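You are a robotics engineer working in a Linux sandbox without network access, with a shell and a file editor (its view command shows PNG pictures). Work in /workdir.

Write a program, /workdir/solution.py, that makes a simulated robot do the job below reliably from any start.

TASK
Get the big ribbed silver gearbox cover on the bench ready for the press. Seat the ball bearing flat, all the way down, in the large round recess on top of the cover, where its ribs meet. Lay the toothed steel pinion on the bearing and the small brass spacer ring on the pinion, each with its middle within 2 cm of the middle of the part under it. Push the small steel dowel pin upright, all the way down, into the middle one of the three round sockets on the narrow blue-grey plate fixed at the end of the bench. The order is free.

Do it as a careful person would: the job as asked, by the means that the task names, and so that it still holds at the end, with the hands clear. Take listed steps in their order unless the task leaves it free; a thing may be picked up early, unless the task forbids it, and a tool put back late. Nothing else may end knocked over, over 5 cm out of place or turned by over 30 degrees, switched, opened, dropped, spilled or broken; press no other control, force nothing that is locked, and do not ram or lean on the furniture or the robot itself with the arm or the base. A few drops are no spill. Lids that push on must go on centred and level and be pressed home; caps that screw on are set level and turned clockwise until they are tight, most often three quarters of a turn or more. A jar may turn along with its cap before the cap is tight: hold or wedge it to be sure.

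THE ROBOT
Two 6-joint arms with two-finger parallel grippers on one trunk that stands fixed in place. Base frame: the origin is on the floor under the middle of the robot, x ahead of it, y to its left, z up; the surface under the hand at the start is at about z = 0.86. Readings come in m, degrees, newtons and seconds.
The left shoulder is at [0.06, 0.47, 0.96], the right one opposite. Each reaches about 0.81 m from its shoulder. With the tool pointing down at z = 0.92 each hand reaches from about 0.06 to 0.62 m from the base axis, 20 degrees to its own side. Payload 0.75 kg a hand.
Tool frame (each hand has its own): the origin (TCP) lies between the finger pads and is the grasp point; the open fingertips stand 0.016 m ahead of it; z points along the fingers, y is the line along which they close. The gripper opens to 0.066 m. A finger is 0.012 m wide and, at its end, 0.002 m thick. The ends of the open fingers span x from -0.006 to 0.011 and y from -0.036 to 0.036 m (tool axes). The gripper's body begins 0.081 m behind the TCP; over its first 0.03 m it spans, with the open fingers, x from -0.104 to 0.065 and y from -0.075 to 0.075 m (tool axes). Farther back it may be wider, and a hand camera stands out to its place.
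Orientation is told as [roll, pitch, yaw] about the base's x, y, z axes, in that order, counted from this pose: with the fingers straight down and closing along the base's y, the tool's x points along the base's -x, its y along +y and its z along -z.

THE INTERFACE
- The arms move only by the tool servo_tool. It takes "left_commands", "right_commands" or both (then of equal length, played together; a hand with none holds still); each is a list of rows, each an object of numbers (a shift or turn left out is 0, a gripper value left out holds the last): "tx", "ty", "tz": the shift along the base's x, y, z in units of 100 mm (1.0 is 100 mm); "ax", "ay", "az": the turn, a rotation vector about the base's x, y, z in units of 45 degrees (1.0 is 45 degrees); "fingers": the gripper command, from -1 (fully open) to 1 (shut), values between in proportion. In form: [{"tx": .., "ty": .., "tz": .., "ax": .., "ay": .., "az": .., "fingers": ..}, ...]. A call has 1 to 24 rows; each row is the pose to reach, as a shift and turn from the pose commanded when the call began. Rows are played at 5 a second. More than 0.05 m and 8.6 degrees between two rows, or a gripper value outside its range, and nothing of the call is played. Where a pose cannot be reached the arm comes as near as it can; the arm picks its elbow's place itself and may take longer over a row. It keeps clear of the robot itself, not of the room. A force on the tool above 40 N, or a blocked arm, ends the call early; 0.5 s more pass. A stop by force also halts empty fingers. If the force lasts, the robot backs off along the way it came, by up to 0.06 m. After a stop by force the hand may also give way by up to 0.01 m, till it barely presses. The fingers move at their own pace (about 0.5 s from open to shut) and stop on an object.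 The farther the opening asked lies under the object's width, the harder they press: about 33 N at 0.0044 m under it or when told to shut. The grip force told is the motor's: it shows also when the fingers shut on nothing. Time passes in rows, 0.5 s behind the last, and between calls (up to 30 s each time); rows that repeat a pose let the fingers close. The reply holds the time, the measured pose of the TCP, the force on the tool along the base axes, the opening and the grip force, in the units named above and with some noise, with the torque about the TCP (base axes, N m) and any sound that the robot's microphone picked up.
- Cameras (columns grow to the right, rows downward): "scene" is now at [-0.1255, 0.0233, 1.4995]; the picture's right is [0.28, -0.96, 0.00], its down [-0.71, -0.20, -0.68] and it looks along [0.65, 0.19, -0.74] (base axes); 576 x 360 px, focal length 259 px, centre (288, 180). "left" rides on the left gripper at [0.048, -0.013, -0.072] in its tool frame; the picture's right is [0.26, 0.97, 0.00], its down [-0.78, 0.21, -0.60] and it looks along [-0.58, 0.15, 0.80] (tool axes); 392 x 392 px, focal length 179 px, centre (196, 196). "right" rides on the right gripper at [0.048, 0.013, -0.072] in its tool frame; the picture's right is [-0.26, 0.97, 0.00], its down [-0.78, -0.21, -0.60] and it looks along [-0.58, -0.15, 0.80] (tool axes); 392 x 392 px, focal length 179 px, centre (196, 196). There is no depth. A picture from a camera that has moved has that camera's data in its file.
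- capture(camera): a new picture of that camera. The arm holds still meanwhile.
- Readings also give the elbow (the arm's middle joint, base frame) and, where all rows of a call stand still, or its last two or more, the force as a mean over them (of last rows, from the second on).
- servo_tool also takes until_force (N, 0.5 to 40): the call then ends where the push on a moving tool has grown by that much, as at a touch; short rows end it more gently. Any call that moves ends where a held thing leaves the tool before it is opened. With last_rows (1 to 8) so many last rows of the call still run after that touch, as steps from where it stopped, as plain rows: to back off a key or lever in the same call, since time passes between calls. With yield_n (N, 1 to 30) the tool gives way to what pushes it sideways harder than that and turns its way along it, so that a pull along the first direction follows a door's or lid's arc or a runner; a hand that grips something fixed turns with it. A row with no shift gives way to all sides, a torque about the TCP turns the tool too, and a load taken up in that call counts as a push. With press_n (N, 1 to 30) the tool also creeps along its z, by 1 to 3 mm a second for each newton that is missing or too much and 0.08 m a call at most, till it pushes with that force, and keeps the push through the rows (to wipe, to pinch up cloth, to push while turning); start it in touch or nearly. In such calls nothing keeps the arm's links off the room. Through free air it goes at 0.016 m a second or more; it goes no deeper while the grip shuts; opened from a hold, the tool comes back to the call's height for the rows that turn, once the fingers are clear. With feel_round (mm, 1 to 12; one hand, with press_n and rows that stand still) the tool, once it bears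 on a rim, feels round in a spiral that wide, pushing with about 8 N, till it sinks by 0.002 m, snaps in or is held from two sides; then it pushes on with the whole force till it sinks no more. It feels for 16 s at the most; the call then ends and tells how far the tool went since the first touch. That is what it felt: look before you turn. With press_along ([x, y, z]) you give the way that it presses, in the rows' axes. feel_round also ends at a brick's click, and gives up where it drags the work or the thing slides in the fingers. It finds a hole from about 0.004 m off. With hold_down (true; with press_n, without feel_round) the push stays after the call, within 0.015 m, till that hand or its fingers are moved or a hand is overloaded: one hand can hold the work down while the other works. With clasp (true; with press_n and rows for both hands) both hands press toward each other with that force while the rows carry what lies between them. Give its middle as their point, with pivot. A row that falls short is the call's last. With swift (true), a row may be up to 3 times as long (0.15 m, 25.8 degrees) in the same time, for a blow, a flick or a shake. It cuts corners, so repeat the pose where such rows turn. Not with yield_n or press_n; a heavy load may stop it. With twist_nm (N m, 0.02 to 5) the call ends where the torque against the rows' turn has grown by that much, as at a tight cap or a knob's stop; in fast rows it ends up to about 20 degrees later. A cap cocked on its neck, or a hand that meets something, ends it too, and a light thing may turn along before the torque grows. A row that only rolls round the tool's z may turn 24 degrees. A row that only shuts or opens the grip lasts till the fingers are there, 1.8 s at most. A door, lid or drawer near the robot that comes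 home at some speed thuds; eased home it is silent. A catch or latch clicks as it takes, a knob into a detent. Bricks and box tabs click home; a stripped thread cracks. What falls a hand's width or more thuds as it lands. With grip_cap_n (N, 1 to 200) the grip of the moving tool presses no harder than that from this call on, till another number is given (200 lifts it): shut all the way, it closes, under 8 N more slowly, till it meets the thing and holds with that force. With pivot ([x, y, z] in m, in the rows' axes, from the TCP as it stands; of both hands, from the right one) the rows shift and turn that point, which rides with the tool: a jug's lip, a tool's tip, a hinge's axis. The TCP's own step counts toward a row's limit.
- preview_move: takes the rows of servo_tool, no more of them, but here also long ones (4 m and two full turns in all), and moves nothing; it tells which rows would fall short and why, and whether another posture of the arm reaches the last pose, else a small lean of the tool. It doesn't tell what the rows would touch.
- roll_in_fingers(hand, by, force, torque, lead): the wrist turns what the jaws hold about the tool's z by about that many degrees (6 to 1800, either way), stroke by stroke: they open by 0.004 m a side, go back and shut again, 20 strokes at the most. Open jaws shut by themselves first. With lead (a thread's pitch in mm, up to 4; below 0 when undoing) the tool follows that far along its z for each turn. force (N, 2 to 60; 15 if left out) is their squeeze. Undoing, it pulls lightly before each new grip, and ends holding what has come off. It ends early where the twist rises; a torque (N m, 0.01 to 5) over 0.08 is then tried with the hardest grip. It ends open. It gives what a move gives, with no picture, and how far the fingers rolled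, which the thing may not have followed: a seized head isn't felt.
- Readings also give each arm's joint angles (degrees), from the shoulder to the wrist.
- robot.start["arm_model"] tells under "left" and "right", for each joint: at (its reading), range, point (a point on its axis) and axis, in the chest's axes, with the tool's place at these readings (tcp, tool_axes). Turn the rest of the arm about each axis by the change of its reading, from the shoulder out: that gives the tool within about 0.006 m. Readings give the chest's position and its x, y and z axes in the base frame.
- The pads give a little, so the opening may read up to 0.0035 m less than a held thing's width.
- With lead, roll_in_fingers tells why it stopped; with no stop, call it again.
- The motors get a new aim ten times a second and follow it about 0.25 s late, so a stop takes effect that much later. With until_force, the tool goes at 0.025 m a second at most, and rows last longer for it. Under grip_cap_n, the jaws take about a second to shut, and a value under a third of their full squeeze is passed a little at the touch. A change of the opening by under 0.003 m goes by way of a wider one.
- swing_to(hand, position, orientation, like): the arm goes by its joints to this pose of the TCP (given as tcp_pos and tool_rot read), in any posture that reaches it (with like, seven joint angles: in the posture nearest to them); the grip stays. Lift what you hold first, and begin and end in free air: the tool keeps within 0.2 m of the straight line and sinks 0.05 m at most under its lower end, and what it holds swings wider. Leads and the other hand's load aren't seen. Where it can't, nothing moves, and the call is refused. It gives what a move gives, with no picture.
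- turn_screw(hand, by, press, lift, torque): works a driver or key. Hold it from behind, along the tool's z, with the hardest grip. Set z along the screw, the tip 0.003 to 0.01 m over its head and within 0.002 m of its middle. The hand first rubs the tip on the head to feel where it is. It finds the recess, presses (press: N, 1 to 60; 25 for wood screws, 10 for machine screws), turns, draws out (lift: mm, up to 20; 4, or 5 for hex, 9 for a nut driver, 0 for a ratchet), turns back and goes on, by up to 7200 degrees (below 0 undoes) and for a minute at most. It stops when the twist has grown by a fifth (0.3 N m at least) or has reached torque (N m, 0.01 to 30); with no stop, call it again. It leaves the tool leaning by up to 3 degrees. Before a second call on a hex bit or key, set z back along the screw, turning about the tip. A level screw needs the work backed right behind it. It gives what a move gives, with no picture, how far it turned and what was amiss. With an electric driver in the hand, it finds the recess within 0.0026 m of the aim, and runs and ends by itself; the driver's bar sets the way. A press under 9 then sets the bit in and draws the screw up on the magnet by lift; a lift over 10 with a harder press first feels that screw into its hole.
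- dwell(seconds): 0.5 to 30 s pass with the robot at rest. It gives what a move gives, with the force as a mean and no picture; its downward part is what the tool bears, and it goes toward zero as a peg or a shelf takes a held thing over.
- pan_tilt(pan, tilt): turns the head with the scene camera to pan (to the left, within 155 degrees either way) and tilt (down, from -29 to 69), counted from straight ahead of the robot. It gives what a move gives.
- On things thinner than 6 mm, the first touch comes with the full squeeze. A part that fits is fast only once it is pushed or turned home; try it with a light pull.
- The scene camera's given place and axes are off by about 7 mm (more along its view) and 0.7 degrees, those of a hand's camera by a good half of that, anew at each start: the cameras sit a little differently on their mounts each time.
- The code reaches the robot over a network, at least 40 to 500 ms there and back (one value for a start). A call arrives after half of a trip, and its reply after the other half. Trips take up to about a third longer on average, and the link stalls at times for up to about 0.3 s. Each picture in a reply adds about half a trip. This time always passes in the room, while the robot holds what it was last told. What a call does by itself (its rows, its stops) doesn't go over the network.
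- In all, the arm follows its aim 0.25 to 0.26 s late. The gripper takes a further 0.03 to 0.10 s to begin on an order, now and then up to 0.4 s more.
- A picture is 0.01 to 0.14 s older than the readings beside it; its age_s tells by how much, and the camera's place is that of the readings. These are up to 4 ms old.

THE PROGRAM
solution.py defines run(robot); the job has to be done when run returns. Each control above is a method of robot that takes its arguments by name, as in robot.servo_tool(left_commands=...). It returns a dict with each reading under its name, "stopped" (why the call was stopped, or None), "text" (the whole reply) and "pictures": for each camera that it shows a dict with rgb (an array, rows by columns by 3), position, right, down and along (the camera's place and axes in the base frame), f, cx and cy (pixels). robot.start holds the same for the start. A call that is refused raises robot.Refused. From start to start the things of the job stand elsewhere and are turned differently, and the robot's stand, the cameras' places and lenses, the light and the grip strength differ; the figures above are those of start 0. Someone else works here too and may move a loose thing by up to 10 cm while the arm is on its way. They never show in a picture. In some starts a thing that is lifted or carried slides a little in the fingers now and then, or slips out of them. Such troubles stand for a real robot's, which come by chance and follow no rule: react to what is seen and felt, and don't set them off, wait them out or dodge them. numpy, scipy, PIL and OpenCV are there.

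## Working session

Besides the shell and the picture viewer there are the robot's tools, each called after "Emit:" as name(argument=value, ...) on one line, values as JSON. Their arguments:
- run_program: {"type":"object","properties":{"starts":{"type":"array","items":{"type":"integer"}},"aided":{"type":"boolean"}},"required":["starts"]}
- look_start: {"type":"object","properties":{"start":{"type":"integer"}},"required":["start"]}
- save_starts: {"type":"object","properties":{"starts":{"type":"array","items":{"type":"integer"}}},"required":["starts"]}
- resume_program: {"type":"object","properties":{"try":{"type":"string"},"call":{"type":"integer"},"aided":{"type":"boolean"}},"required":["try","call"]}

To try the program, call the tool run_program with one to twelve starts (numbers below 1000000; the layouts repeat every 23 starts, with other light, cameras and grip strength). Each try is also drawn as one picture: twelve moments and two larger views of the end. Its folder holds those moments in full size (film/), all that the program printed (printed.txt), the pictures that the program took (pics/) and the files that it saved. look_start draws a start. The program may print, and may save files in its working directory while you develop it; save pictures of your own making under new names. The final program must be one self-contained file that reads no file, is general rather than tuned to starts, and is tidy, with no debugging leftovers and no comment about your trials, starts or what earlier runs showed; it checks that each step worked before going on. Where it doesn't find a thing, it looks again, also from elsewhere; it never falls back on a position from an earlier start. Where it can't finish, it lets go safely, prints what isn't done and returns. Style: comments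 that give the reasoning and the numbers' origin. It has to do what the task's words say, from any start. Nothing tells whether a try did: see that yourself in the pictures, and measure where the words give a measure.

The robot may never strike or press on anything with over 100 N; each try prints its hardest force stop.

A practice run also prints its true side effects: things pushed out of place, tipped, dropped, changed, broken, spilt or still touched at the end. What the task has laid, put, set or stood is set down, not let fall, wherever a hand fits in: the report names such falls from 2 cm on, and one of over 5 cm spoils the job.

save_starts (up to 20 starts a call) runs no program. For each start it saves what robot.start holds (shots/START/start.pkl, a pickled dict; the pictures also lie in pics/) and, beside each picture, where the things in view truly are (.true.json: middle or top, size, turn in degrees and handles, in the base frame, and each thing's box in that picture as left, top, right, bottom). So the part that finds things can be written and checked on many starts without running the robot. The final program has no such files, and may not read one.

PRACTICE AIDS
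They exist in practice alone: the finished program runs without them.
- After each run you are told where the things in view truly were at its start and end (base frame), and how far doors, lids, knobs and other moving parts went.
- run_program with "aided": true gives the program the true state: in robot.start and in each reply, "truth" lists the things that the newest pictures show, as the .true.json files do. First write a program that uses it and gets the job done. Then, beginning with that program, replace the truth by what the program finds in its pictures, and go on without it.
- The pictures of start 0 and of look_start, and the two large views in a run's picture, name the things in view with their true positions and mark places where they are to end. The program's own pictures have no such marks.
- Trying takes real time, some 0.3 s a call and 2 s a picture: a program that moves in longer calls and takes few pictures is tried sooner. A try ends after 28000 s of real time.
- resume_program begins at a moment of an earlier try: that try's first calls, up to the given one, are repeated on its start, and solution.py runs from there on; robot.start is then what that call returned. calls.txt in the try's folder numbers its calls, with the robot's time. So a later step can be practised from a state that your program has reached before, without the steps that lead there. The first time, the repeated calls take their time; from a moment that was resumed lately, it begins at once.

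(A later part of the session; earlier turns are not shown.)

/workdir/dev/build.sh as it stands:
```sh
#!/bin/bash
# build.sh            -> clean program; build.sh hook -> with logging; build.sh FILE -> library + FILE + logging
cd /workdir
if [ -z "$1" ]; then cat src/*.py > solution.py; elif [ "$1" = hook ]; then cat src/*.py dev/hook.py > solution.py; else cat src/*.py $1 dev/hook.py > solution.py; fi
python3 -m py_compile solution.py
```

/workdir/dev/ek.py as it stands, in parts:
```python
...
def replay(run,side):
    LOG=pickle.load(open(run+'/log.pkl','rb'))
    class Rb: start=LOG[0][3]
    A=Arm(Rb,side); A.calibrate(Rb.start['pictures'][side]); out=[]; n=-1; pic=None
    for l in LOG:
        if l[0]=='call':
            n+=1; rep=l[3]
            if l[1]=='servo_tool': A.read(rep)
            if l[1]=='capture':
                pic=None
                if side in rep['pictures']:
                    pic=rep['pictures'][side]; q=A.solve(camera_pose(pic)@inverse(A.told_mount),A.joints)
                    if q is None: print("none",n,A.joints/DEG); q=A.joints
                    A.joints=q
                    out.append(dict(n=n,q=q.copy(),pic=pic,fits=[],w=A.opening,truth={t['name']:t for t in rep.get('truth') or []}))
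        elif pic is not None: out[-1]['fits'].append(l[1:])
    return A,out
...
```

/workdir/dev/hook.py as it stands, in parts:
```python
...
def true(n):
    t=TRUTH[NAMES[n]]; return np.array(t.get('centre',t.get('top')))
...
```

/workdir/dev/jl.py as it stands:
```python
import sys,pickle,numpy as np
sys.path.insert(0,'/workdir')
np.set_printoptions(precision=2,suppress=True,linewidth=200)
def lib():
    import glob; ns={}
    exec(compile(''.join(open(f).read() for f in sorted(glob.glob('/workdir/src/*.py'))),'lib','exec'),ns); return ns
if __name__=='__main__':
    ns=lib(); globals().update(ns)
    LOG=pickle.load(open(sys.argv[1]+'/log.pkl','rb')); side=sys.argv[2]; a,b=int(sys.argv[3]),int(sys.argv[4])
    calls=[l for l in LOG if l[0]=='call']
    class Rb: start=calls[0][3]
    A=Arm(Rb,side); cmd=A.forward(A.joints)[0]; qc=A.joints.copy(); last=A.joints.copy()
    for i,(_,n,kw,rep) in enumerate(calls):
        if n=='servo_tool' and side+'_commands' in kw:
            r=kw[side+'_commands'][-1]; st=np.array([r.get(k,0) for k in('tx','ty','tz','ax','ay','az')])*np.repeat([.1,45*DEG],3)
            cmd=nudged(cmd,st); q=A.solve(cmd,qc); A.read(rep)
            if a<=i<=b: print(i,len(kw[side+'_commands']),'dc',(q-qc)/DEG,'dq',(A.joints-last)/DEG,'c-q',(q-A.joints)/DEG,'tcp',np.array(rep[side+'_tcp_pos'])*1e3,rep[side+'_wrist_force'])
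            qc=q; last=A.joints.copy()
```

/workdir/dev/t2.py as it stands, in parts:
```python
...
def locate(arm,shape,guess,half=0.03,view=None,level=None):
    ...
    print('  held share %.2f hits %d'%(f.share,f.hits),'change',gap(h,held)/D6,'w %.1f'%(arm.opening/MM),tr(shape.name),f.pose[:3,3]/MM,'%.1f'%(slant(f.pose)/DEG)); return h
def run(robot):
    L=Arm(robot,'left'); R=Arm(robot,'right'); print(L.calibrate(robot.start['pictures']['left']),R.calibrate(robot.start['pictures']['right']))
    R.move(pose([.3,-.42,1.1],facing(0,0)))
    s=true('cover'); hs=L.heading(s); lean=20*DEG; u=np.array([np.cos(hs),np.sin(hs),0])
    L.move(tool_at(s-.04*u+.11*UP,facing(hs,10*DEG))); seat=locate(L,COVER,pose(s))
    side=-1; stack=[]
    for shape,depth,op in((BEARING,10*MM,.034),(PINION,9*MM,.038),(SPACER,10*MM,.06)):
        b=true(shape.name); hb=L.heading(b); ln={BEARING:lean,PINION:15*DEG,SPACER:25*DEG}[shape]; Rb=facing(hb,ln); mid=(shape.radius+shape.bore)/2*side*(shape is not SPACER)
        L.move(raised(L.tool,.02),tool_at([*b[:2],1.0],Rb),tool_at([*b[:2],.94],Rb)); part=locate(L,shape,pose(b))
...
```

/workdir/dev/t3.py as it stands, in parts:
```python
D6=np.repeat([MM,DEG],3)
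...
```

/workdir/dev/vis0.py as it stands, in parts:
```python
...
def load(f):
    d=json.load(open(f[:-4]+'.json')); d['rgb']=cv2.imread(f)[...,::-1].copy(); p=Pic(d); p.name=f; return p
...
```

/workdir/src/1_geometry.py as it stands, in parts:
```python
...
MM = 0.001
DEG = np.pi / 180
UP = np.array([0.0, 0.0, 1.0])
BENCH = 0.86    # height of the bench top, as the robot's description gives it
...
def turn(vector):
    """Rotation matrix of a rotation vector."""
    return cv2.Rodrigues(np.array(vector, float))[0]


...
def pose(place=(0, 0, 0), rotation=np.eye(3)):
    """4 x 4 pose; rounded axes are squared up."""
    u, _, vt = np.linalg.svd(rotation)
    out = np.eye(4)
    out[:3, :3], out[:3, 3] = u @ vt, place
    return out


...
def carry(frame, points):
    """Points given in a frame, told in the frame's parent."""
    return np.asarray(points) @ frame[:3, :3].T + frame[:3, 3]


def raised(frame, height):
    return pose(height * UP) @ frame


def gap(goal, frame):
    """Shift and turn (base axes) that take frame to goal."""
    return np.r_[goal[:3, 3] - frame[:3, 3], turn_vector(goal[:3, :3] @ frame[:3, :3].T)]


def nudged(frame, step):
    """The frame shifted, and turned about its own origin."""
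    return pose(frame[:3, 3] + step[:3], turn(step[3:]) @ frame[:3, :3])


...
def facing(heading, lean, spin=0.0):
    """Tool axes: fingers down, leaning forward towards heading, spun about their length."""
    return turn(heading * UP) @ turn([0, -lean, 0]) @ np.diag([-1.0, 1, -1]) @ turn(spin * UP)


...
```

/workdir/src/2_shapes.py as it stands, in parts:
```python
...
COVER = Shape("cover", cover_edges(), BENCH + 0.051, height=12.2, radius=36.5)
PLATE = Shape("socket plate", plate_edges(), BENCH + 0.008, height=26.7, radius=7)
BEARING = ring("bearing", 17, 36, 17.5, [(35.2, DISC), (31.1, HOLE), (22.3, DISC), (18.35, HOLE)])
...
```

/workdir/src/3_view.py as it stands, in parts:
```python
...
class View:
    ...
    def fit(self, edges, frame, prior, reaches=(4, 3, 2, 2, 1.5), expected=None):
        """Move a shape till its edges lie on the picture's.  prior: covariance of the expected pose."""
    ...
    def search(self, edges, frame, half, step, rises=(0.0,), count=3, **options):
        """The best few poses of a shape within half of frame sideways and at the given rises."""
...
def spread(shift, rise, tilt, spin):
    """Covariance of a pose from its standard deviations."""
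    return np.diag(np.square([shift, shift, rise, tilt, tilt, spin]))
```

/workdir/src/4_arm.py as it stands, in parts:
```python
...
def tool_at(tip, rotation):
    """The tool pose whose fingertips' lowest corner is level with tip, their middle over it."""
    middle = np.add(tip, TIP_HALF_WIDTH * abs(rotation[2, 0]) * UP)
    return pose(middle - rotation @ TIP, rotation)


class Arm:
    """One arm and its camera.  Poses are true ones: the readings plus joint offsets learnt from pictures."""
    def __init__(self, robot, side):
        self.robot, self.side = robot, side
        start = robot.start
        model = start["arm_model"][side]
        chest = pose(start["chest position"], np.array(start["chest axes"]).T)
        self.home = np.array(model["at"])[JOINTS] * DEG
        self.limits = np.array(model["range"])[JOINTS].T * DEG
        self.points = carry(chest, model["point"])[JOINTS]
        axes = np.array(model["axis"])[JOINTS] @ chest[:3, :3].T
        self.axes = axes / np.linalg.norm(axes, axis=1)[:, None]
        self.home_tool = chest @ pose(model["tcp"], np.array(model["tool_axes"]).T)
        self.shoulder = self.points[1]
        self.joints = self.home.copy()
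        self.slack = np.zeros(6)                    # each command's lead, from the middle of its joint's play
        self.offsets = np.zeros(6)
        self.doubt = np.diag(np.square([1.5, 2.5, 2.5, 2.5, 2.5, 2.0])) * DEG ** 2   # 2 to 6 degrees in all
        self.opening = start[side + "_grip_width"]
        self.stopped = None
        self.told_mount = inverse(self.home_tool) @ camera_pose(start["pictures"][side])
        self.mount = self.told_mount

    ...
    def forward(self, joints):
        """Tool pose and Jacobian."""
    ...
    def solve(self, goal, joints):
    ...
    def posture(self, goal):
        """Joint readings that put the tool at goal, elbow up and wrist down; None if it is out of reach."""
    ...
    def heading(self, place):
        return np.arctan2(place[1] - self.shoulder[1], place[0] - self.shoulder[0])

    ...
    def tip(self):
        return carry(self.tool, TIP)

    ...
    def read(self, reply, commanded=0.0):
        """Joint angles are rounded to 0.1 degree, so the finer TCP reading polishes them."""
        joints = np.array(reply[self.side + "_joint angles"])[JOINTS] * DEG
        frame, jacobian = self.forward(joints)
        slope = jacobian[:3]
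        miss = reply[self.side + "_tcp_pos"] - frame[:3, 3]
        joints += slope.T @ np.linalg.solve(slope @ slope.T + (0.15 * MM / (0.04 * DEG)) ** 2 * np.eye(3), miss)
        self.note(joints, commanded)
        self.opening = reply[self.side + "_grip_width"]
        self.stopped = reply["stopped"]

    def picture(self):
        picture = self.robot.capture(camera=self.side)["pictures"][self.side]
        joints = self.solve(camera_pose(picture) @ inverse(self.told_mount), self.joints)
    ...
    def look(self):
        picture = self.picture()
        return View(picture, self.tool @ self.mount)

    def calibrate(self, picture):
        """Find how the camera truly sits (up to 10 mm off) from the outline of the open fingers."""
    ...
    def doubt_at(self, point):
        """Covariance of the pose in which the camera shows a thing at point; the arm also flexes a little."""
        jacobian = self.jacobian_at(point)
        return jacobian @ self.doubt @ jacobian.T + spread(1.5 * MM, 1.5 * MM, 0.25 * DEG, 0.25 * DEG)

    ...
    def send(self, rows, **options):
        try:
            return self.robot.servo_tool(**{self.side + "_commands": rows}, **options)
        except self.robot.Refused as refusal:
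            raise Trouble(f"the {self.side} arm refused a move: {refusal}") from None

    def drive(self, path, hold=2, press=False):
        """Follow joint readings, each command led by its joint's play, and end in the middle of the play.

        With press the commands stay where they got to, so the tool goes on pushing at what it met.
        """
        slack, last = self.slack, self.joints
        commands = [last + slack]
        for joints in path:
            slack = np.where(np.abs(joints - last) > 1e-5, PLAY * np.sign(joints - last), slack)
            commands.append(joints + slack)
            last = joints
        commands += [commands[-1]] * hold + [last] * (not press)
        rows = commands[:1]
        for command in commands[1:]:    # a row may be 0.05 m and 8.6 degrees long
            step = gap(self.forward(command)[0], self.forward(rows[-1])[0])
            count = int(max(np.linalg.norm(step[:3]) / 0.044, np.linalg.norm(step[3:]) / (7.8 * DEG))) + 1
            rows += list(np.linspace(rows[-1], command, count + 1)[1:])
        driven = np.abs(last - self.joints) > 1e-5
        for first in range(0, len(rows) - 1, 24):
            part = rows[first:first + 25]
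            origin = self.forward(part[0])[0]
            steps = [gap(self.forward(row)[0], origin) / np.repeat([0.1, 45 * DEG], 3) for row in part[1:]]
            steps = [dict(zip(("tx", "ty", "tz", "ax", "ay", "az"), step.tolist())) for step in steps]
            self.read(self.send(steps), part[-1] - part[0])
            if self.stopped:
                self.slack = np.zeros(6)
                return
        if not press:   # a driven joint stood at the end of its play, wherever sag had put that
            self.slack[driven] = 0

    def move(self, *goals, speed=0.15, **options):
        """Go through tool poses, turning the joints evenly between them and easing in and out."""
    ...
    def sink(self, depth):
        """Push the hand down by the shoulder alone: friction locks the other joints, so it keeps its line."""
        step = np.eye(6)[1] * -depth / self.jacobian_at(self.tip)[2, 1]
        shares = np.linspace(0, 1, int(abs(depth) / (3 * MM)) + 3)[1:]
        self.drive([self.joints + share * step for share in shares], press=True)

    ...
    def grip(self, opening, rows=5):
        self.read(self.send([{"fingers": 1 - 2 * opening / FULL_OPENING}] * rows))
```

```bash
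cd /workdir; cat > dev/cq.py <<'E'
from pt import *
LOG=pickle.load(open(sys.argv[1]+'/log.pkl','rb')); side=sys.argv[2]
calls=[l for l in LOG if l[0]=='call']
class Rb: start=calls[0][3]
A=Arm(Rb,side); cmd=pose(A.forward(A.joints)[0][:3,3],facing(0,0)); D6=np.repeat([MM,DEG],3)
for i,(_,n,kw,rep) in enumerate(calls):
    if n=='servo_tool' and side+'_commands' in kw:
        r=kw[side+'_commands'][-1]; st=np.array([r.get(k,0) for k in('tx','ty','tz','ax','ay','az')])*np.repeat([.1,45*DEG],3)
        cmd=nudged(cmd,st); A.read(rep); T=A.forward(A.joints)[0]; q=A.solve(cmd,A.joints)
        if np.abs(st/D6).max()>15: print(i,len(kw[side+'_commands']),np.round(A.joints/DEG),'E',gap(cmd,T)/D6,None if q is None else (q-A.joints)/DEG,(rep['stopped'] or '')[:30])
E
python3 dev/cq.py runs/008_start1 left; python3 dev/cq.py runs/011_start1 right;  python3 - <<'E'
import pickle
L=pickle.load(open('/workdir/runs/011_start1/log.pkl','rb')); c=[l for l in L if l[0]=='call']
print(c[8][3]['text'][:900])
E
```

```text
2 14 [26. 30. 53.  1. 88. -0.] E [-0.14 -0.03  5.95 -0.15 -1.17  0.17] [ 0.17 -0.9   0.48 -0.42 -0.7   0.28] 
4 21 [ 44.  -8. 122.  -0.  45.  -1.] E [ 3.52 -3.08  4.81 -0.73 -1.3   0.53] [ 0.33 -0.21 -0.37 -0.98 -0.85  1.36] 
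7 7 [ 50.  -4. 128.  -5.  34.  10.] E [ 3.7  -4.39  3.76 -0.74 -1.17  0.03] [ 0.27  0.05 -0.49 -1.06 -0.82  1.03] 
15 8 [ 50.  -6. 125.  -4.  39.   8.] E [ 3.04 -2.64  3.39 -0.69 -1.15  0.22] [ 0.21 -0.16 -0.17 -0.99 -0.89  1.03] 
17 20 [28. 28. 66.  4. 64.  1.] E [ 0.65 -1.23 13.95 -0.68 -1.8   0.2 ] [ 0.21 -1.32 -0.03 -0.41 -0.59  0.44] 
18 5 [28. 28. 72.  5. 59.  1.] E [ 2.93 -1.92 21.81 -0.9  -2.58  0.03] [ 0.2  -1.7  -0.74 -0.54 -0.29  0.31] 
25 13 [28. 29. 72.  4. 56.  1.] E [  0.9   -1.56 -12.08   0.75   0.64   0.01] [ 0.25  1.42 -0.28 -0.51 -0.24  0.38] 
27 2 [28. 29. 72.  4. 56.  1.] E [ 3.65 -1.87 16.46 -0.81 -2.23 -0.02] [ 0.11 -1.23 -0.53 -0.37 -0.61  0.13] 
29 8 [28. 28. 68.  4. 61.  2.] E [ 1.18 -1.49 16.27 -0.49 -1.74 -0.08] [ 0.22 -1.14 -0.77 -0.46  0.13  0.2 ] 
32 19 [ 20. -20. 129.   0.  53.  -1.] E [ 4.32 -2.36  1.48 -0.14 -1.25  0.42] [ 0.53  0.16 -0.16 -0.76 -1.22  1.27] 
35 7 [ 27. -14. 137.  -3.  41.   9.] E [ 4.56 -3.39  2.24 -0.4  -1.15  0.18] [ 0.41  0.21 -0.4  -0.6  -0.96  1.01] 
44 8 [ 27. -17. 133.  -2.  47.   7.] E [ 3.41 -1.16  0.91 -0.05 -1.02  0.17] [ 0.25  0.11 -0.07 -0.77 -0.95  0.84] 
46 21 [29. 34. 55. -1. 75.  3.] E [ 3.04  0.96 16.67 -0.75 -2.12  0.22] [-0.09 -1.27 -0.58 -0.43 -0.37  0.13] 
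55 8 [29. 33. 61. -1. 70.  1.] E [ 2.02 -1.57  2.3   0.03 -0.76 -0.  ] [ 0.19  0.06 -0.42 -0.46 -0.28  0.23] 
57 2 [29. 33. 62. -1. 70.  1.] E [ 1.27 -1.54 21.81 -1.21 -2.44  0.28] [ 0.17 -2.04 -0.17 -0.28 -0.5   0.5 ] 
59 8 [29. 32. 56. -1. 75.  0.] E [ 0.69 -0.38 10.3  -0.4  -1.52  0.26] [ 0.18 -1.02  0.07 -0.53 -0.56  0.44] 
62 20 [61. 12. 98. -1. 43.  0.] E [ 2.44 -2.    7.79 -1.01 -0.8   0.32] [ 0.   -0.52 -0.41 -0.5  -0.33  0.55] 
65 7 [ 62.  15. 104.  -1.  33.   2.] E [ 2.71 -3.48  6.69 -1.16 -0.85  0.08] [ 0.   -0.4  -0.34 -0.45 -0.67  0.36] 
68 7 [ 62.  18. 105.  -0.  29.   0.] E [ 1.98 -4.69  6.96 -1.19 -0.75  0.56] [ 0.24 -0.36 -0.49 -0.95 -0.54  1.5 ] 
74 8 [ 62.  14. 101.  -0.  38.   0.] E [ 1.35 -2.27  7.63 -1.13 -0.85  0.27] [ 0.14 -0.71 -0.08 -0.64 -0.61  0.77] 
76 24 [27. 23. 71. -1. 58.  1.] E [ 3.12  0.46  2.41 -0.15 -0.56  0.33] [-0.11  0.16 -0.54 -0.25 -0.19  0.27] 
78 6 [26. 23. 76.  0. 54. -0.] E [ 2.52 -1.93 13.01 -0.53 -1.89  0.46] [ 0.31 -0.88 -0.52 -0.86 -0.52  1.02] 
82 9 [26. 24. 76. -0. 52. -0.] E [ 1.53 -1.37 -7.11  0.23  0.33  0.48] [ 0.18  0.91 -0.21 -0.45 -0.3   0.84] 
84 2 [26. 24. 76. -0. 52. -0.] E [ 2.64 -2.34 11.41 -0.63 -1.75  0.41] [ 0.27 -0.77 -0.4  -0.66 -0.68  0.92] 
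86 8 [27. 24. 71. -0. 58.  0.] E [-0.14 -0.96  9.67 -0.47 -1.38  0.17] [ 0.22 -1.01  0.21 -0.44 -0.63  0.5 ] 
2 24 [ 45.  26.  63. -16.  66. -61.] E [ 1.88 -0.33  5.53  1.17 -2.14  0.07] [ 0.05 -1.4   2.   -1.08 -2.81  0.91] 
3 21 [  35.   26.   76.  -30.   36. -141.] E [ 2.25  3.38  7.39  1.46 -1.74  0.51] [-0.02 -0.49  0.38 -0.82 -2.15  1.06] 
5 7 [  34.   29.   84.  -37.   22. -129.] E [ 4.8   3.59  8.44  1.47 -1.89  0.46] [-0.15 -0.11 -0.3  -1.89 -1.96  1.94] 
7 24 [ 32.  39.  49. -12.  70. -55.] E [ 2.46  1.06 -1.67  0.53 -1.53 -0.73] [ 0.18 -0.56  1.76 -0.95 -2.52  1.6 ] 
8 16 [ 29.  56.  14.   3. 107.   3.] E [ 3.16  3.54 14.71  1.22 -3.48  0.23] [ 0.38 -5.26  7.62 -0.75 -5.99 -0.33] 
10 16 [48. 31. 68. -0. 59. 12.] E [ 3.03  4.06  7.93  1.1  -1.74 -0.46] [ 0.33 -0.47 -0.22 -0.98 -1.27  1.04] 
12 19 [ 59.  31.  85. -43.  52.  87.] E [ 3.57  3.72  7.38  1.05 -0.77 -0.26] [-0.06 -0.13 -0.98 -0.27  0.03  0.38] 
15 7 [ 58.  33.  83. -42.  52.  90.] E [ 2.77  3.88  5.5   0.81 -0.8   0.12] [ 0.03 -0.08 -0.69 -0.47 -0.23  0.33] 
27 9 [ 58.  32.  81. -41.  54.  85.] E [  3.13  -3.83 -18.62  -0.19   1.17  -1.38] [-0.67  1.89  0.01  0.4  -0.65  1.17] 
29 24 [ 46.  29.  66. -24.  56. -25.] E [  5.33  -6.24 -29.49  -1.09  -3.1   -1.72] [ 0.35  0.59  5.89 -7.01 -5.77  7.25] 
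30 24 [  33.   32.   65.  -21.   41. -146.] E [  3.7   -7.8  -29.48   2.47  -2.81   1.81] [ -1.64  -0.78   8.74  -1.57 -12.13   1.76] 
31 6 [  33.   33.   71.  -26.   35. -139.] E [  4.03  -4.93 -18.67   3.34  -3.6    2.04] [ -1.54  -0.56   6.96  -3.74 -11.67   3.98] 
50 8 [  33.   32.   79.  -31.   27. -133.] E [  2.95  -5.52 -34.03   2.63  -2.19   2.18] [ -1.67   1.71   5.68  -8.49 -10.97   8.36] 
52 14 [  33.   34.   79.  -31.   26. -133.] E [  3.26  -6.23 -33.44   2.71  -2.29   2.  ] [ -1.69   1.87   5.35  -8.76 -10.86   8.58] 
54 2 [  33.   34.   79.  -32.   26. -132.] E [  3.98  -5.01 -15.51   3.5   -3.85   1.95] [ -1.56   0.14   5.62 -10.85 -10.86  10.75] 
57 8 [  34.   32.   77.  -29.   29. -136.] E [  3.37  -5.65 -12.81   3.54  -3.67   1.91] [ -1.61  -0.6    6.14  -6.06 -10.88   6.17] 
60 6 [  34.   30.   73.  -25.   34. -141.] E [  2.    -6.18 -17.58   3.55  -3.51   1.74] [ -1.55  -1.03   7.58  -3.7  -11.77   4.27] 
t: 29.0
left_tcp_pos: [0.299, 0.6001, 1.1028]
left_tool_rot: [-1.3, 0.0, -0.1]
left_wrist_force: [-1.2, 0.0, -0.3]
left_ft_torque: [0.02, -0.09, -0.01]
left_grip_width: 0.066
left_gripper_force: 0.1
left_joint angles: [-29.4, -15.6, 0.0, 98.4, 1.1, 97.8, -29.4]
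left_elbow: [0.0401, 0.459, 1.2648]
right_tcp_pos: [0.5564, -0.1814, 0.9881]
right_tool_rot: [2.7, -3.5, 27.0]
right_wrist_force: [-12.4, -6.6, -5.7]
right_ft_torque: [-0.07, 0.32, 0.04]
right_grip_width: 0.066
right_gripper_force: 0.0
right_joint angles: [29.3, 55.6, 0.0, 13.6, 2.7, 107.3, 3.0]
right_elbow: [0.3052, -0.3329, 1.0797]
right joints allow a turn about the tool's z of: [170.0, -170.0]
chest position: [0.0001, 0.0001, 0.96]
chest axes: [[1.0, 0.0, 0.0], [0.0, 1.0, 0.0], [0.0, 0.0, 1.0]]
head pan, tilt: [0.5, 53.6]
```

```bash
cd /workdir; python3 - <<'E'
s=open('src/4_arm.py').read()
s=s.replace('''        self.stopped = None
''','''        self.stopped = None
        self.command = pose(self.home_tool[:3, 3], facing(0, 0))    # the tool starts out told to point down
''',1)
old=s[s.index("        driven = np.abs"):s.index("        if not press:")]
new='''        # Gravity leaves the tool short of its command; that sag is kept, and swings round with the waist.
        sag = gap(self.command, self.forward(rows[0])[0]).reshape(2, 3)
        aims = [nudged(self.forward(row)[0], (sag @ turn(self.axes[0] * (row - rows[0])[0]).T).ravel())
                for row in rows]
        driven = np.abs(last - self.joints) > 1e-5
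        for first in range(0, len(rows) - 1, 24):
            end = min(first + 24, len(rows) - 1)
            steps = [gap(aim, self.command) / np.repeat([0.1, 45 * DEG], 3) for aim in aims[first + 1:end + 1]]
            reply = self.send([dict(zip(("tx", "ty", "tz", "ax", "ay", "az"), step.tolist())) for step in steps])
            self.command = aims[end]
            self.read(reply, rows[end] - rows[first])
            if self.stopped:
                return
'''
s=s.replace(old,new)
s=s.replace('''        self.stopped = reply["stopped"]
''','''        self.stopped = reply["stopped"]
        if self.stopped:    # a stop sets the command to where the tool is
            self.command, self.slack = self.forward(joints)[0], np.zeros(6)
''')
open('src/4_arm.py','w').write(s)
s=open('dev/t2.py').read()
head=s[:s.index('def run(')]
open('dev/t4.py','w').write(head+'''
def shot(arm,shape,guess,half=.03):
    view=arm.look(); prior=arm.doubt_at(guess[:3,3]); sz=np.sqrt(prior[2,2]); k=[2,3,4]; P=spread(.05,1,1,10*DEG); P[np.ix_(k,k)]=prior[np.ix_(k,k)]*4
    fits=[view.fit(shape.edges,f,P,(8,6,4,3,2,2,1.5) if shape is COVER else (4,3,2,2,1.5),expected=guess) for s,f in view.search(shape.edges,guess,half,1.5*MM,np.arange(-12,13,3)*MM)]
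    f=max(fits,key=lambda f:f.hits); print(shape.name[:5],'%.2f'%f.share,np.round(arm.joints/DEG),gap(f.pose,guess)/D6)
def aimed(arm,place,az,lean,spin,dist):
    Rr=facing(az,lean,spin); d=Rr@arm.mount[:3,2]; d=d-.25*(Rr@arm.mount[:3,1]); d/=np.linalg.norm(d)
    return pose(place-dist*d-Rr@arm.mount[:3,3],Rr)
def tour(arm,shape,g,specs,floor):
    h=arm.heading(g[:3,3])
    for daz,lean,spin,dist in specs:
        T=aimed(arm,g[:3,3],h+daz*DEG,lean*DEG,spin*DEG,dist); low=min(carry(T,np.array([[0,0,.016],[-.104,0,-.081],[.065,0,-.081],[0,.075,-.081],[0,-.075,-.081]]))[:,2])
        if low<floor: T=raised(T,floor-low)
        if arm.posture(T) is None: continue
        mid=raised(T,.03) if arm.posture(raised(T,.03)) is not None else T; up=raised(arm.tool,.03) if arm.posture(raised(arm.tool,.03)) is not None else arm.tool
        try: arm.move(*([up] if arm.posture(up) is not None else []),mid,T)
        except Trouble as t: print(t); continue
        shot(arm,shape,g)
def touch(arm,xy,lean):
    T=tool_at([*xy,BENCH+.012],facing(arm.heading(np.r_[xy,0]),lean*DEG)); arm.move(raised(T,.09),T,speed=.1); zs=[]
    for k in range(7):
        arm.sink(.004+(0 if k==0 else 0)); zs.append(arm.tip[2]-5*MM*np.sin(lean*DEG)-BENCH)
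        if k and zs[-2]-zs[-1]<.5*MM: break
    arm.sink(.01); zs.append(arm.tip[2]-5*MM*np.sin(lean*DEG)-BENCH); arm.look(); LOG.append(('touch',arm.side,arm.joints.copy())); print('touch',lean,np.array(zs)/MM); arm.move(raised(arm.tool,.09))
def run(robot):
    L=Arm(robot,'left'); R=Arm(robot,'right'); print(L.calibrate(robot.start['pictures']['left']),R.calibrate(robot.start['pictures']['right']))
    R.move(pose([.3,-.42,1.1],facing(0,0))); s=pose(true('cover')); b=pose(true('bearing')*[1,1,0]+BENCH*UP); so=pose(true('plate'))
    L.move(tool_at(s[:3,3]+[-.08,.04,.11],facing(-.4,10*DEG))); locate(L,COVER,s)
    tour(L,COVER,s,[(0,0,0,.2),(0,15,0,.2),(0,30,0,.22),(0,15,60,.2),(0,30,100,.2),(-12,45,180,.2),(-15,55,180,.17),(-15,35,180,.17),(0,15,0,.16),(0,30,-90,.2),(25,25,-60,.2)],.96)
    tour(L,BEARING,b,[(0,-10,0,.16),(0,10,0,.16),(0,30,0,.14),(0,0,90,.16),(0,20,150,.16),(0,0,0,.16)],.93)
    L.grip(.03)
    for lean in (0,20,40): touch(L,np.array([.42,.45]),lean)
    L.move(pose([.3,.6,1.1],facing(0,0)))
    tour(R,PLATE,so,[(-15,50,180,.2),(-15,50,180,.14),(-15,35,180,.15),(0,40,110,.16),(0,25,60,.16),(0,10,0,.2),(0,20,0,.16),(0,30,0,.16),(0,30,-80,.16),(15,50,180,.15),(0,20,0,.2)],.93)
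    R.grip(.03)
    for lean in (0,20,40): touch(R,true('plate')[:2]+[-.2,-.03],lean)
''')
E
dev/build.sh dev/t4.py
```

```text
(no output)
```

Emit:
run_program(starts=[1,2], aided=true)

```text
start 1: the program ran to its end; ended at 149 s after 61 calls; force stops 0; side effects: none; picture: runs/012_start1/film.png
truly, at the start (base frame, m): ball bearing middle [0.322, 0.22, 0.868], turned 26.0 degrees; cover bearing seat top [0.57, 0.22, 0.911], turned -44.0 degrees; steel pinion middle [0.338, 0.368, 0.871], turned 29.0 degrees; twelve millimetre brass spacer middle [0.299, 0.039, 0.866], turned -108.0 degrees; dowel pin middle [0.445, -0.06, 0.866], turned -90.0 degrees; middle dowel socket top [0.63, -0.15, 0.868], turned -90.0 degrees; gearbox cover middle [0.575, 0.171, 0.895], turned -90.0 degrees; upper bench drawer middle [0.439, 0.147, 0.713], slid to 0.0 (shut 0.0, open 0.38); sponge middle [0.45, 0.55, 0.876]
truly, at the end (base frame, m): ball bearing middle [0.322, 0.22, 0.868], turned 26.0 degrees; cover bearing seat top [0.57, 0.22, 0.911], turned -44.0 degrees; steel pinion middle [0.338, 0.368, 0.871], turned 29.0 degrees; twelve millimetre brass spacer middle [0.299, 0.039, 0.866], turned -108.0 degrees; dowel pin middle [0.445, -0.06, 0.866], turned -90.0 degrees; middle dowel socket top [0.63, -0.15, 0.868], turned -90.0 degrees; sponge middle [0.45, 0.55, 0.876]; gearbox cover middle [0.575, 0.171, 0.895], turned -90.0 degrees; gauge plunger middle [0.75, 0.58, 1.006], slid to -0.0 (shut 0.0, open 0.035); upper bench drawer middle [0.439, 0.147, 0.713], slid to 0.0 (shut 0.0, open 0.38)
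truly, parts that move: upper bench drawer slides from 0 (shut) to 380 (open) mm: 0 at the start, 0 to 0 on the way, 0 at the end; gauge plunger slides from 0 (shut) to 35 (open) mm: -0 at the start, -0 to -0 on the way, -0 at the end; lower bench drawer slides from 0 (shut) to 380 (open) mm: 0 at the start, 0 to 0 on the way, 0 at the end
True True
cover share 0.96 hits 870 dz 5.7 slant 2.6 -> [558.2 219.7 911.2] 0.0 off [ 0.  -0.3  0.5  0.5  2.2  0. ]
cover 0.95 [27. 21. 71. -1. 71.  1.] [-11.7  -0.1  -0.1  -0.   -0.    0.2]
cover 0.89 [27.  5. 99. -1. 45.  2.] [-11.3   0.8  -1.2  -0.    0.2   0.4]
cover 0.89 [ 24.  24.  65.   0.  73. -63.] [-10.5  -1.    0.9  -0.1   0.    0.3]
cover 0.85 [  23.   11.   90.    1.   47. -104.] [-10.6  -1.1   0.5  -0.1   0.1   0.3]
cover 0.93 [ 19.   5. 104.  25.  27. 144.] [-12.   -2.5   0.1  -0.3   0.2   0.1]
cover 0.87 [ 16.   6. 113.  66.  20. 100.] [-11.4  -2.6   1.3  -0.5   0.    0. ]
cover 0.89 [ 21.  14.  91.  17.  39. 149.] [-11.9  -2.3   0.3  -0.2   0.2   0.2]
cover 0.94 [26. 26. 68.  0. 67. -1.] [-11.3  -0.1   0.2  -0.1   0.1   0.3]
cover 0.91 [30. 12. 88. -4. 48. 96.] [-13.   -0.7  -1.7  -0.    0.2   0.3]
cover 0.83 [ 36.  20.  76. -16.  62.  99.] [-13.    0.1  -1.3   0.1   0.2   0.3]
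beari 0.98 [43. 11. 97.  0. 79. -1.] [-10.7   1.2  -1.4   0.4  -0.2   0.1]
beari 0.97 [ 44.  -5. 119.  -1.  54.   0.] [-10.5   1.3  -2.3  -0.    0.3  -0. ]
beari 0.96 [ 44. -17. 136.  -1.  28.  -0.] [-10.    2.2  -2.9   0.2   0.1   0. ]
beari 0.84 [ 42.   5. 105.  -1.  67. -91.] [-9.8 -0.4 -2.4  0.4 -1.4 -1.7]
beari 0.90 [  44.  -10.  126.   -1.   41. -150.] [-11.1  -0.4  -2.9  -0.2   0.3  -0.1]
beari 0.98 [ 44.   3. 109.  -0.  65.  -0.] [-10.5   1.4  -2.2  -0.1  -0.4   0.1]
touch 0 [8.2 5.4 2.6 0.8 0.6 0.4]
touch 20 [ 6.7  2.6 -0.1 -0.2 -0.4]
Traceback (most recent call last):
  File "solution.py", line 658, in run
    try: _run(Spy(robot))
         ~~~~^^^^^^^^^^^^
  File "solution.py", line 626, in run
    for lean in (0,20,40): touch(L,np.array([.42,.45]),lean)
                           ~~~~~^^^^^^^^^^^^^^^^^^^^^^^^^^^^
  File "solution.py", line 614, in touch
    T=tool_at([*xy,BENCH+.012],facing(arm.heading(np.r_[xy,0]),lean*DEG)); arm.move(raised(T,.09),T,speed=.1); zs=[]
                                                                           ~~~~~~~~^^^^^^^^^^^^^^^^^^^^^^^^^^
  File "solution.py", line 536, in move
    raise Trouble(f"the {self.side} arm does not reach {np.round(goal[:3, 3], 2)}")
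<run_path>.Trouble: the left arm does not reach [0.4 0.5 0.9]

start 2: the program ran to its end; ended at 129 s after 60 calls; force stops 0; side effects: none; picture: runs/012_start2/film.png
truly, at the start (base frame, m): ball bearing middle [0.353, 0.206, 0.868], turned -180.0 degrees; cover bearing seat top [0.57, 0.22, 0.911], turned -44.0 degrees; steel pinion middle [0.327, 0.375, 0.871], turned -58.0 degrees; twelve millimetre brass spacer middle [0.362, 0.034, 0.866], turned 144.0 degrees; dowel pin middle [0.445, -0.06, 0.866], turned -90.0 degrees; middle dowel socket top [0.63, -0.15, 0.868], turned -90.0 degrees; gearbox cover middle [0.575, 0.171, 0.895], turned -90.0 degrees; upper bench drawer middle [0.439, 0.147, 0.713], slid to 0.0 (shut 0.0, open 0.38)
truly, at the end (base frame, m): ball bearing middle [0.353, 0.206, 0.868], turned -180.0 degrees; cover bearing seat top [0.57, 0.22, 0.911], turned -44.0 degrees; steel pinion middle [0.327, 0.375, 0.871], turned -58.0 degrees; twelve millimetre brass spacer middle [0.362, 0.034, 0.866], turned 144.0 degrees; dowel pin middle [0.445, -0.06, 0.866], turned -90.0 degrees; middle dowel socket top [0.63, -0.15, 0.868], turned -90.0 degrees; sponge middle [0.45, 0.55, 0.876]; gearbox cover middle [0.575, 0.171, 0.895], turned -90.0 degrees; gauge plunger middle [0.75, 0.58, 1.006], slid to -0.0 (shut 0.0, open 0.035); upper bench drawer middle [0.439, 0.147, 0.713], slid to 0.0 (shut 0.0, open 0.38)
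truly, parts that move: upper bench drawer slides from 0 (shut) to 380 (open) mm: 0 at the start, 0 to 0 on the way, 0 at the end; gauge plunger slides from 0 (shut) to 35 (open) mm: -0 at the start, -0 to -0 on the way, -0 at the end; lower bench drawer slides from 0 (shut) to 380 (open) mm: 0 at the start, 0 to 0 on the way, 0 at the end
True True
cover share 0.88 hits 792 dz -3.7 slant 2.5 -> [574.4 214.4 911.4] 0.0 off [ 0.   0.4 -0.4  1.2 -2.1  0.1]
cover 0.87 [27. 20. 73. -1. 75.  1.] [ 4.9 -5.2  0.3  0.1  0.  -1.7]
cover 0.74 [ 27.   4. 101.  -2.  47.   1.] [ 6.3 -5.5  0.5  0.3 -0.1 -1.5]
cover 0.86 [ 23.  22.  69.  -0.  77. -63.] [ 6.  -4.   0.2  0.4 -0.2 -1.6]
cover 0.75 [  22.   12.   90.    1.   51. -105.] [ 8.1 -4.7  1.6  0.6 -0.5 -1.3]
cover 0.87 [ 19.   6. 103.  25.  32. 143.] [ 8.1 -7.4  2.6  0.3 -0.9 -1.5]
cover 0.83 [ 16.   5. 112.  63.  24. 103.] [ 8.2 -8.4  3.9  0.2 -1.2 -1.5]
cover 0.82 [ 21.  15.  90.  16.  45. 150.] [ 7.7 -7.3  2.4  0.1 -0.9 -1.7]
cover 0.86 [26. 25. 70. -0. 71. -0.] [ 5.5 -4.8  0.1  0.1  0.1 -1.7]
cover 0.82 [31. 12. 89. -5. 52. 96.] [ 5.6 -7.   0.7  0.2 -0.3 -1.6]
cover 0.77 [ 37.  20.  75. -17.  67. 100.] [ 5.4 -6.8  0.2  0.2  0.  -1.6]
beari 0.95 [42. 16. 91. -1. 85. -1.] [ 6.2 -4.2 -0.9  0.3 -0.4 -0.1]
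beari 0.89 [ 42.  -1. 114.  -1.  59.  -0.] [ 6.2 -4.6  0.1 -0.1 -0.5  0.2]
beari 0.75 [ 42. -12. 132.  -1.  32.  -0.] [ 7.9 -3.6  0.1  0.2 -0.8 -0.5]
beari 0.80 [ 40.  10.  99.  -2.  73. -92.] [ 7.8 -5.2 -0.6 -0.5 -0.2 -0.3]
beari 0.81 [  41.   -4.  120.   -1.   46. -152.] [ 8.4 -5.9  0.5 -0.1 -0.   0. ]
beari 0.93 [ 42.   7. 103.  -1.  72.  -0.] [ 6.6 -4.3  0.3  0.  -0.5 -0. ]
touch 0 [9.2 5.1 1.5 0.8 0.7 0.6]
touch 20 [4.6 1.  0.9 0.8]
Traceback (most recent call last):
  File "solution.py", line 658, in run
    try: _run(Spy(robot))
         ~~~~^^^^^^^^^^^^
  File "solution.py", line 626, in run
    for lean in (0,20,40): touch(L,np.array([.42,.45]),lean)
                           ~~~~~^^^^^^^^^^^^^^^^^^^^^^^^^^^^
  File "solution.py", line 614, in touch
    T=tool_at([*xy,BENCH+.012],facing(arm.heading(np.r_[xy,0]),lean*DEG)); arm.move(raised(T,.09),T,speed=.1); zs=[]
                                                                           ~~~~~~~~^^^^^^^^^^^^^^^^^^^^^^^^^^
  File "solution.py", line 536, in move
    raise Trouble(f"the {self.side} arm does not reach {np.round(goal[:3, 3], 2)}")
<run_path>.Trouble: the left arm does not reach [0.4 0.5 0.9]
```

```bash
cd /workdir; python3 - <<'E'
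s=open('dev/t4.py').read()
a=s.index("    R.move(pose([.3,-.42"); b=s.index("    L.move(pose([.3,.6,1.1]")
s=s[:a]+"    so=pose(true('plate'))\n"+s[b:]
s=s.replace("    tour(R,PLATE,so,","    h=R.heading(so[:3,3])-15*DEG; R.move(tool_at(so[:3,3]+[-.02,0,.13],facing(h,50*DEG,np.pi))); locate(R,PLATE,so,.04)\n    tour(R,PLATE,so,")
open('dev/t4.py','w').write(s)
E
dev/build.sh dev/t4.py
```

```text
(no output)
```

Emit:
run_program(starts=[1,2], aided=true)

```text
start 1: the program ran to its end; ended at 127 s after 48 calls; force stops 0; side effects: none; picture: runs/013_start1/film.png
truly, at the start (base frame, m): ball bearing middle [0.322, 0.22, 0.868], turned 26.0 degrees; cover bearing seat top [0.57, 0.22, 0.911], turned -44.0 degrees; steel pinion middle [0.338, 0.368, 0.871], turned 29.0 degrees; twelve millimetre brass spacer middle [0.299, 0.039, 0.866], turned -108.0 degrees; dowel pin middle [0.445, -0.06, 0.866], turned -90.0 degrees; middle dowel socket top [0.63, -0.15, 0.868], turned -90.0 degrees; gearbox cover middle [0.575, 0.171, 0.895], turned -90.0 degrees; upper bench drawer middle [0.439, 0.147, 0.713], slid to 0.0 (shut 0.0, open 0.38); sponge middle [0.45, 0.55, 0.876]
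truly, at the end (base frame, m): ball bearing middle [0.322, 0.22, 0.868], turned 26.0 degrees; cover bearing seat top [0.57, 0.22, 0.911], turned -44.0 degrees; steel pinion middle [0.338, 0.368, 0.871], turned 29.0 degrees; twelve millimetre brass spacer middle [0.299, 0.039, 0.866], turned -108.0 degrees; dowel pin middle [0.445, -0.06, 0.866], turned -90.0 degrees; middle dowel socket top [0.63, -0.15, 0.868], turned -90.0 degrees; sponge middle [0.45, 0.55, 0.876]; gearbox cover middle [0.575, 0.171, 0.895], turned -90.0 degrees; upper bench drawer middle [0.439, 0.147, 0.713], slid to 0.0 (shut 0.0, open 0.38)
truly, parts that move: upper bench drawer slides from 0 (shut) to 380 (open) mm: 0 at the start, 0 to 0 on the way, 0 at the end
True True
socket plate share 0.98 hits 360 dz -2.2 slant 4.4 -> [ 627.8 -163.6  868.5] 0.1 off [ 0.  -0.3  0.2 -3.   1.3 -1.5]
socke 0.97 [  36.   21.   92.  -41.   23. -123.] [ -2.1 -13.3   0.3   0.3   0.1  -0.2]
socke 0.91 [  35.   28.   84.  -38.   23. -126.] [ -1.6 -13.5   1.    0.1   0.1  -0.1]
socke 0.84 [  33.   36.   66.  -13.   44. -152.] [ -1.5 -11.6   1.1   0.3   0.2   0.5]
socke 0.98 [ 31.  30.  80.   1.  28. 114.] [  0.4 -12.7   2.6  -0.2  -1.4  -0.2]
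socke 0.91 [31. 39. 57.  3. 57. 63.] [  0.5 -10.1   2.2   0.5  -1.2   0.7]
socke 0.82 [29. 43. 49.  3. 68.  2.] [-0.2 -8.7  2.2  1.8 -0.9  1. ]
socke 0.76 [30. 32. 71.  3. 46.  2.] [-0.3 -9.9  2.9  1.4 -0.8  0.6]
socke 0.71 [ 28.  34.  66.   3.  49. -80.] [ -2.1 -11.5   3.7   1.6   0.4   1.1]
socke 0.95 [ 23.  27.  85.  43.  22. 130.] [  1.7 -14.4   3.5   0.6  -1.1  -0.6]
socke 0.87 [30. 35. 60.  4. 64.  2.] [-0.4 -7.7  2.8  2.1 -0.7  0.9]
touch 0 [14.2 10.8  9.4  5.1  3.9  3.9  3.7]
touch 20 [9.3 4.6 3.8 3.8 3.6]
Traceback (most recent call last):
  File "solution.py", line 654, in run
    try: _run(Spy(robot))
         ~~~~^^^^^^^^^^^^
  File "solution.py", line 626, in run
    for lean in (0,20,40): touch(R,true('plate')[:2]+[-.2,-.03],lean)
                           ~~~~~^^^^^^^^^^^^^^^^^^^^^^^^^^^^^^^^^^^^^
  File "solution.py", line 614, in touch
    T=tool_at([*xy,BENCH+.012],facing(arm.heading(np.r_[xy,0]),lean*DEG)); arm.move(raised(T,.09),T,speed=.1); zs=[]
                                                                           ~~~~~~~~^^^^^^^^^^^^^^^^^^^^^^^^^^
  File "solution.py", line 536, in move
    raise Trouble(f"the {self.side} arm does not reach {np.round(goal[:3, 3], 2)}")
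<run_path>.Trouble: the right arm does not reach [ 0.4 -0.2  0.9]

start 2: the program ran to its end; ended at 110 s after 46 calls; force stops 0; side effects: none; picture: runs/013_start2/film.png
truly, at the start (base frame, m): ball bearing middle [0.353, 0.206, 0.868], turned -180.0 degrees; cover bearing seat top [0.57, 0.22, 0.911], turned -44.0 degrees; steel pinion middle [0.327, 0.375, 0.871], turned -58.0 degrees; twelve millimetre brass spacer middle [0.362, 0.034, 0.866], turned 144.0 degrees; dowel pin middle [0.445, -0.06, 0.866], turned -90.0 degrees; middle dowel socket top [0.63, -0.15, 0.868], turned -90.0 degrees; gearbox cover middle [0.575, 0.171, 0.895], turned -90.0 degrees; upper bench drawer middle [0.439, 0.147, 0.713], slid to 0.0 (shut 0.0, open 0.38)
truly, at the end (base frame, m): ball bearing middle [0.353, 0.206, 0.868], turned -180.0 degrees; cover bearing seat top [0.57, 0.22, 0.911], turned -44.0 degrees; steel pinion middle [0.327, 0.375, 0.871], turned -58.0 degrees; twelve millimetre brass spacer middle [0.362, 0.034, 0.866], turned 144.0 degrees; dowel pin middle [0.445, -0.06, 0.866], turned -90.0 degrees; middle dowel socket top [0.63, -0.15, 0.868], turned -90.0 degrees; sponge middle [0.45, 0.55, 0.876]; gearbox cover middle [0.575, 0.171, 0.895], turned -90.0 degrees; upper bench drawer middle [0.439, 0.147, 0.713], slid to 0.0 (shut 0.0, open 0.38)
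truly, parts that move: upper bench drawer slides from 0 (shut) to 380 (open) mm: 0 at the start, 0 to 0 on the way, 0 at the end
True True
socket plate share 0.98 hits 362 dz -9.0 slant 4.2 -> [ 635.6 -167.   868.5] 0.1 off [ 0.  -0.1 -0.4 -3.3 -0.2 -1.4]
socke 0.96 [  35.   21.   94.  -41.   23. -122.] [  6.1 -16.9   0.7   0.3   0.1   0.1]
socke 0.92 [  35.   27.   86.  -37.   25. -127.] [  6.6 -17.3   1.3   0.   -0.1   0.2]
socke 0.83 [  33.   34.   69.  -11.   44. -153.] [  6.5 -13.1   2.2   0.9   0.1   1.2]
socke 0.92 [ 30.  30.  80.   2.  30. 113.] [  9.  -15.8   4.7   0.2  -1.1   0.6]
socke 0.89 [31. 40. 55.  4. 60. 62.] [  8.2 -11.2   3.9   1.1  -0.4   1.7]
socke 0.81 [30. 45. 45.  4. 71.  2.] [ 7.3 -9.4  3.7  2.2 -0.1  2.1]
socke 0.79 [30. 34. 69.  3. 49.  2.] [  7.8 -11.7   4.6   1.6  -0.2   1.3]
socke 0.74 [ 28.  34.  67.   4.  50. -80.] [  7.  -13.1   5.3  -0.4  -0.1   1.4]
socke 0.93 [ 23.  27.  87.  45.  24. 128.] [ 12.7 -19.1   7.4   1.1  -2.   -0.6]
socke 0.88 [30. 36. 57.  4. 67.  2.] [ 6.4 -7.6  4.2  2.3  0.2  2. ]
touch 0 [15.5 10.9  8.4  5.4  5.3  5.2]
touch 20 [9.1 5.9 5.8 5.6]
Traceback (most recent call last):
  File "solution.py", line 654, in run
    try: _run(Spy(robot))
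         ~~~~^^^^^^^^^^^^
  File "solution.py", line 626, in run
    for lean in (0,20,40): touch(R,true('plate')[:2]+[-.2,-.03],lean)
                           ~~~~~^^^^^^^^^^^^^^^^^^^^^^^^^^^^^^^^^^^^^
  File "solution.py", line 614, in touch
    T=tool_at([*xy,BENCH+.012],facing(arm.heading(np.r_[xy,0]),lean*DEG)); arm.move(raised(T,.09),T,speed=.1); zs=[]
                                                                           ~~~~~~~~^^^^^^^^^^^^^^^^^^^^^^^^^^
  File "solution.py", line 536, in move
    raise Trouble(f"the {self.side} arm does not reach {np.round(goal[:3, 3], 2)}")
<run_path>.Trouble: the right arm does not reach [ 0.4 -0.2  0.9]
```

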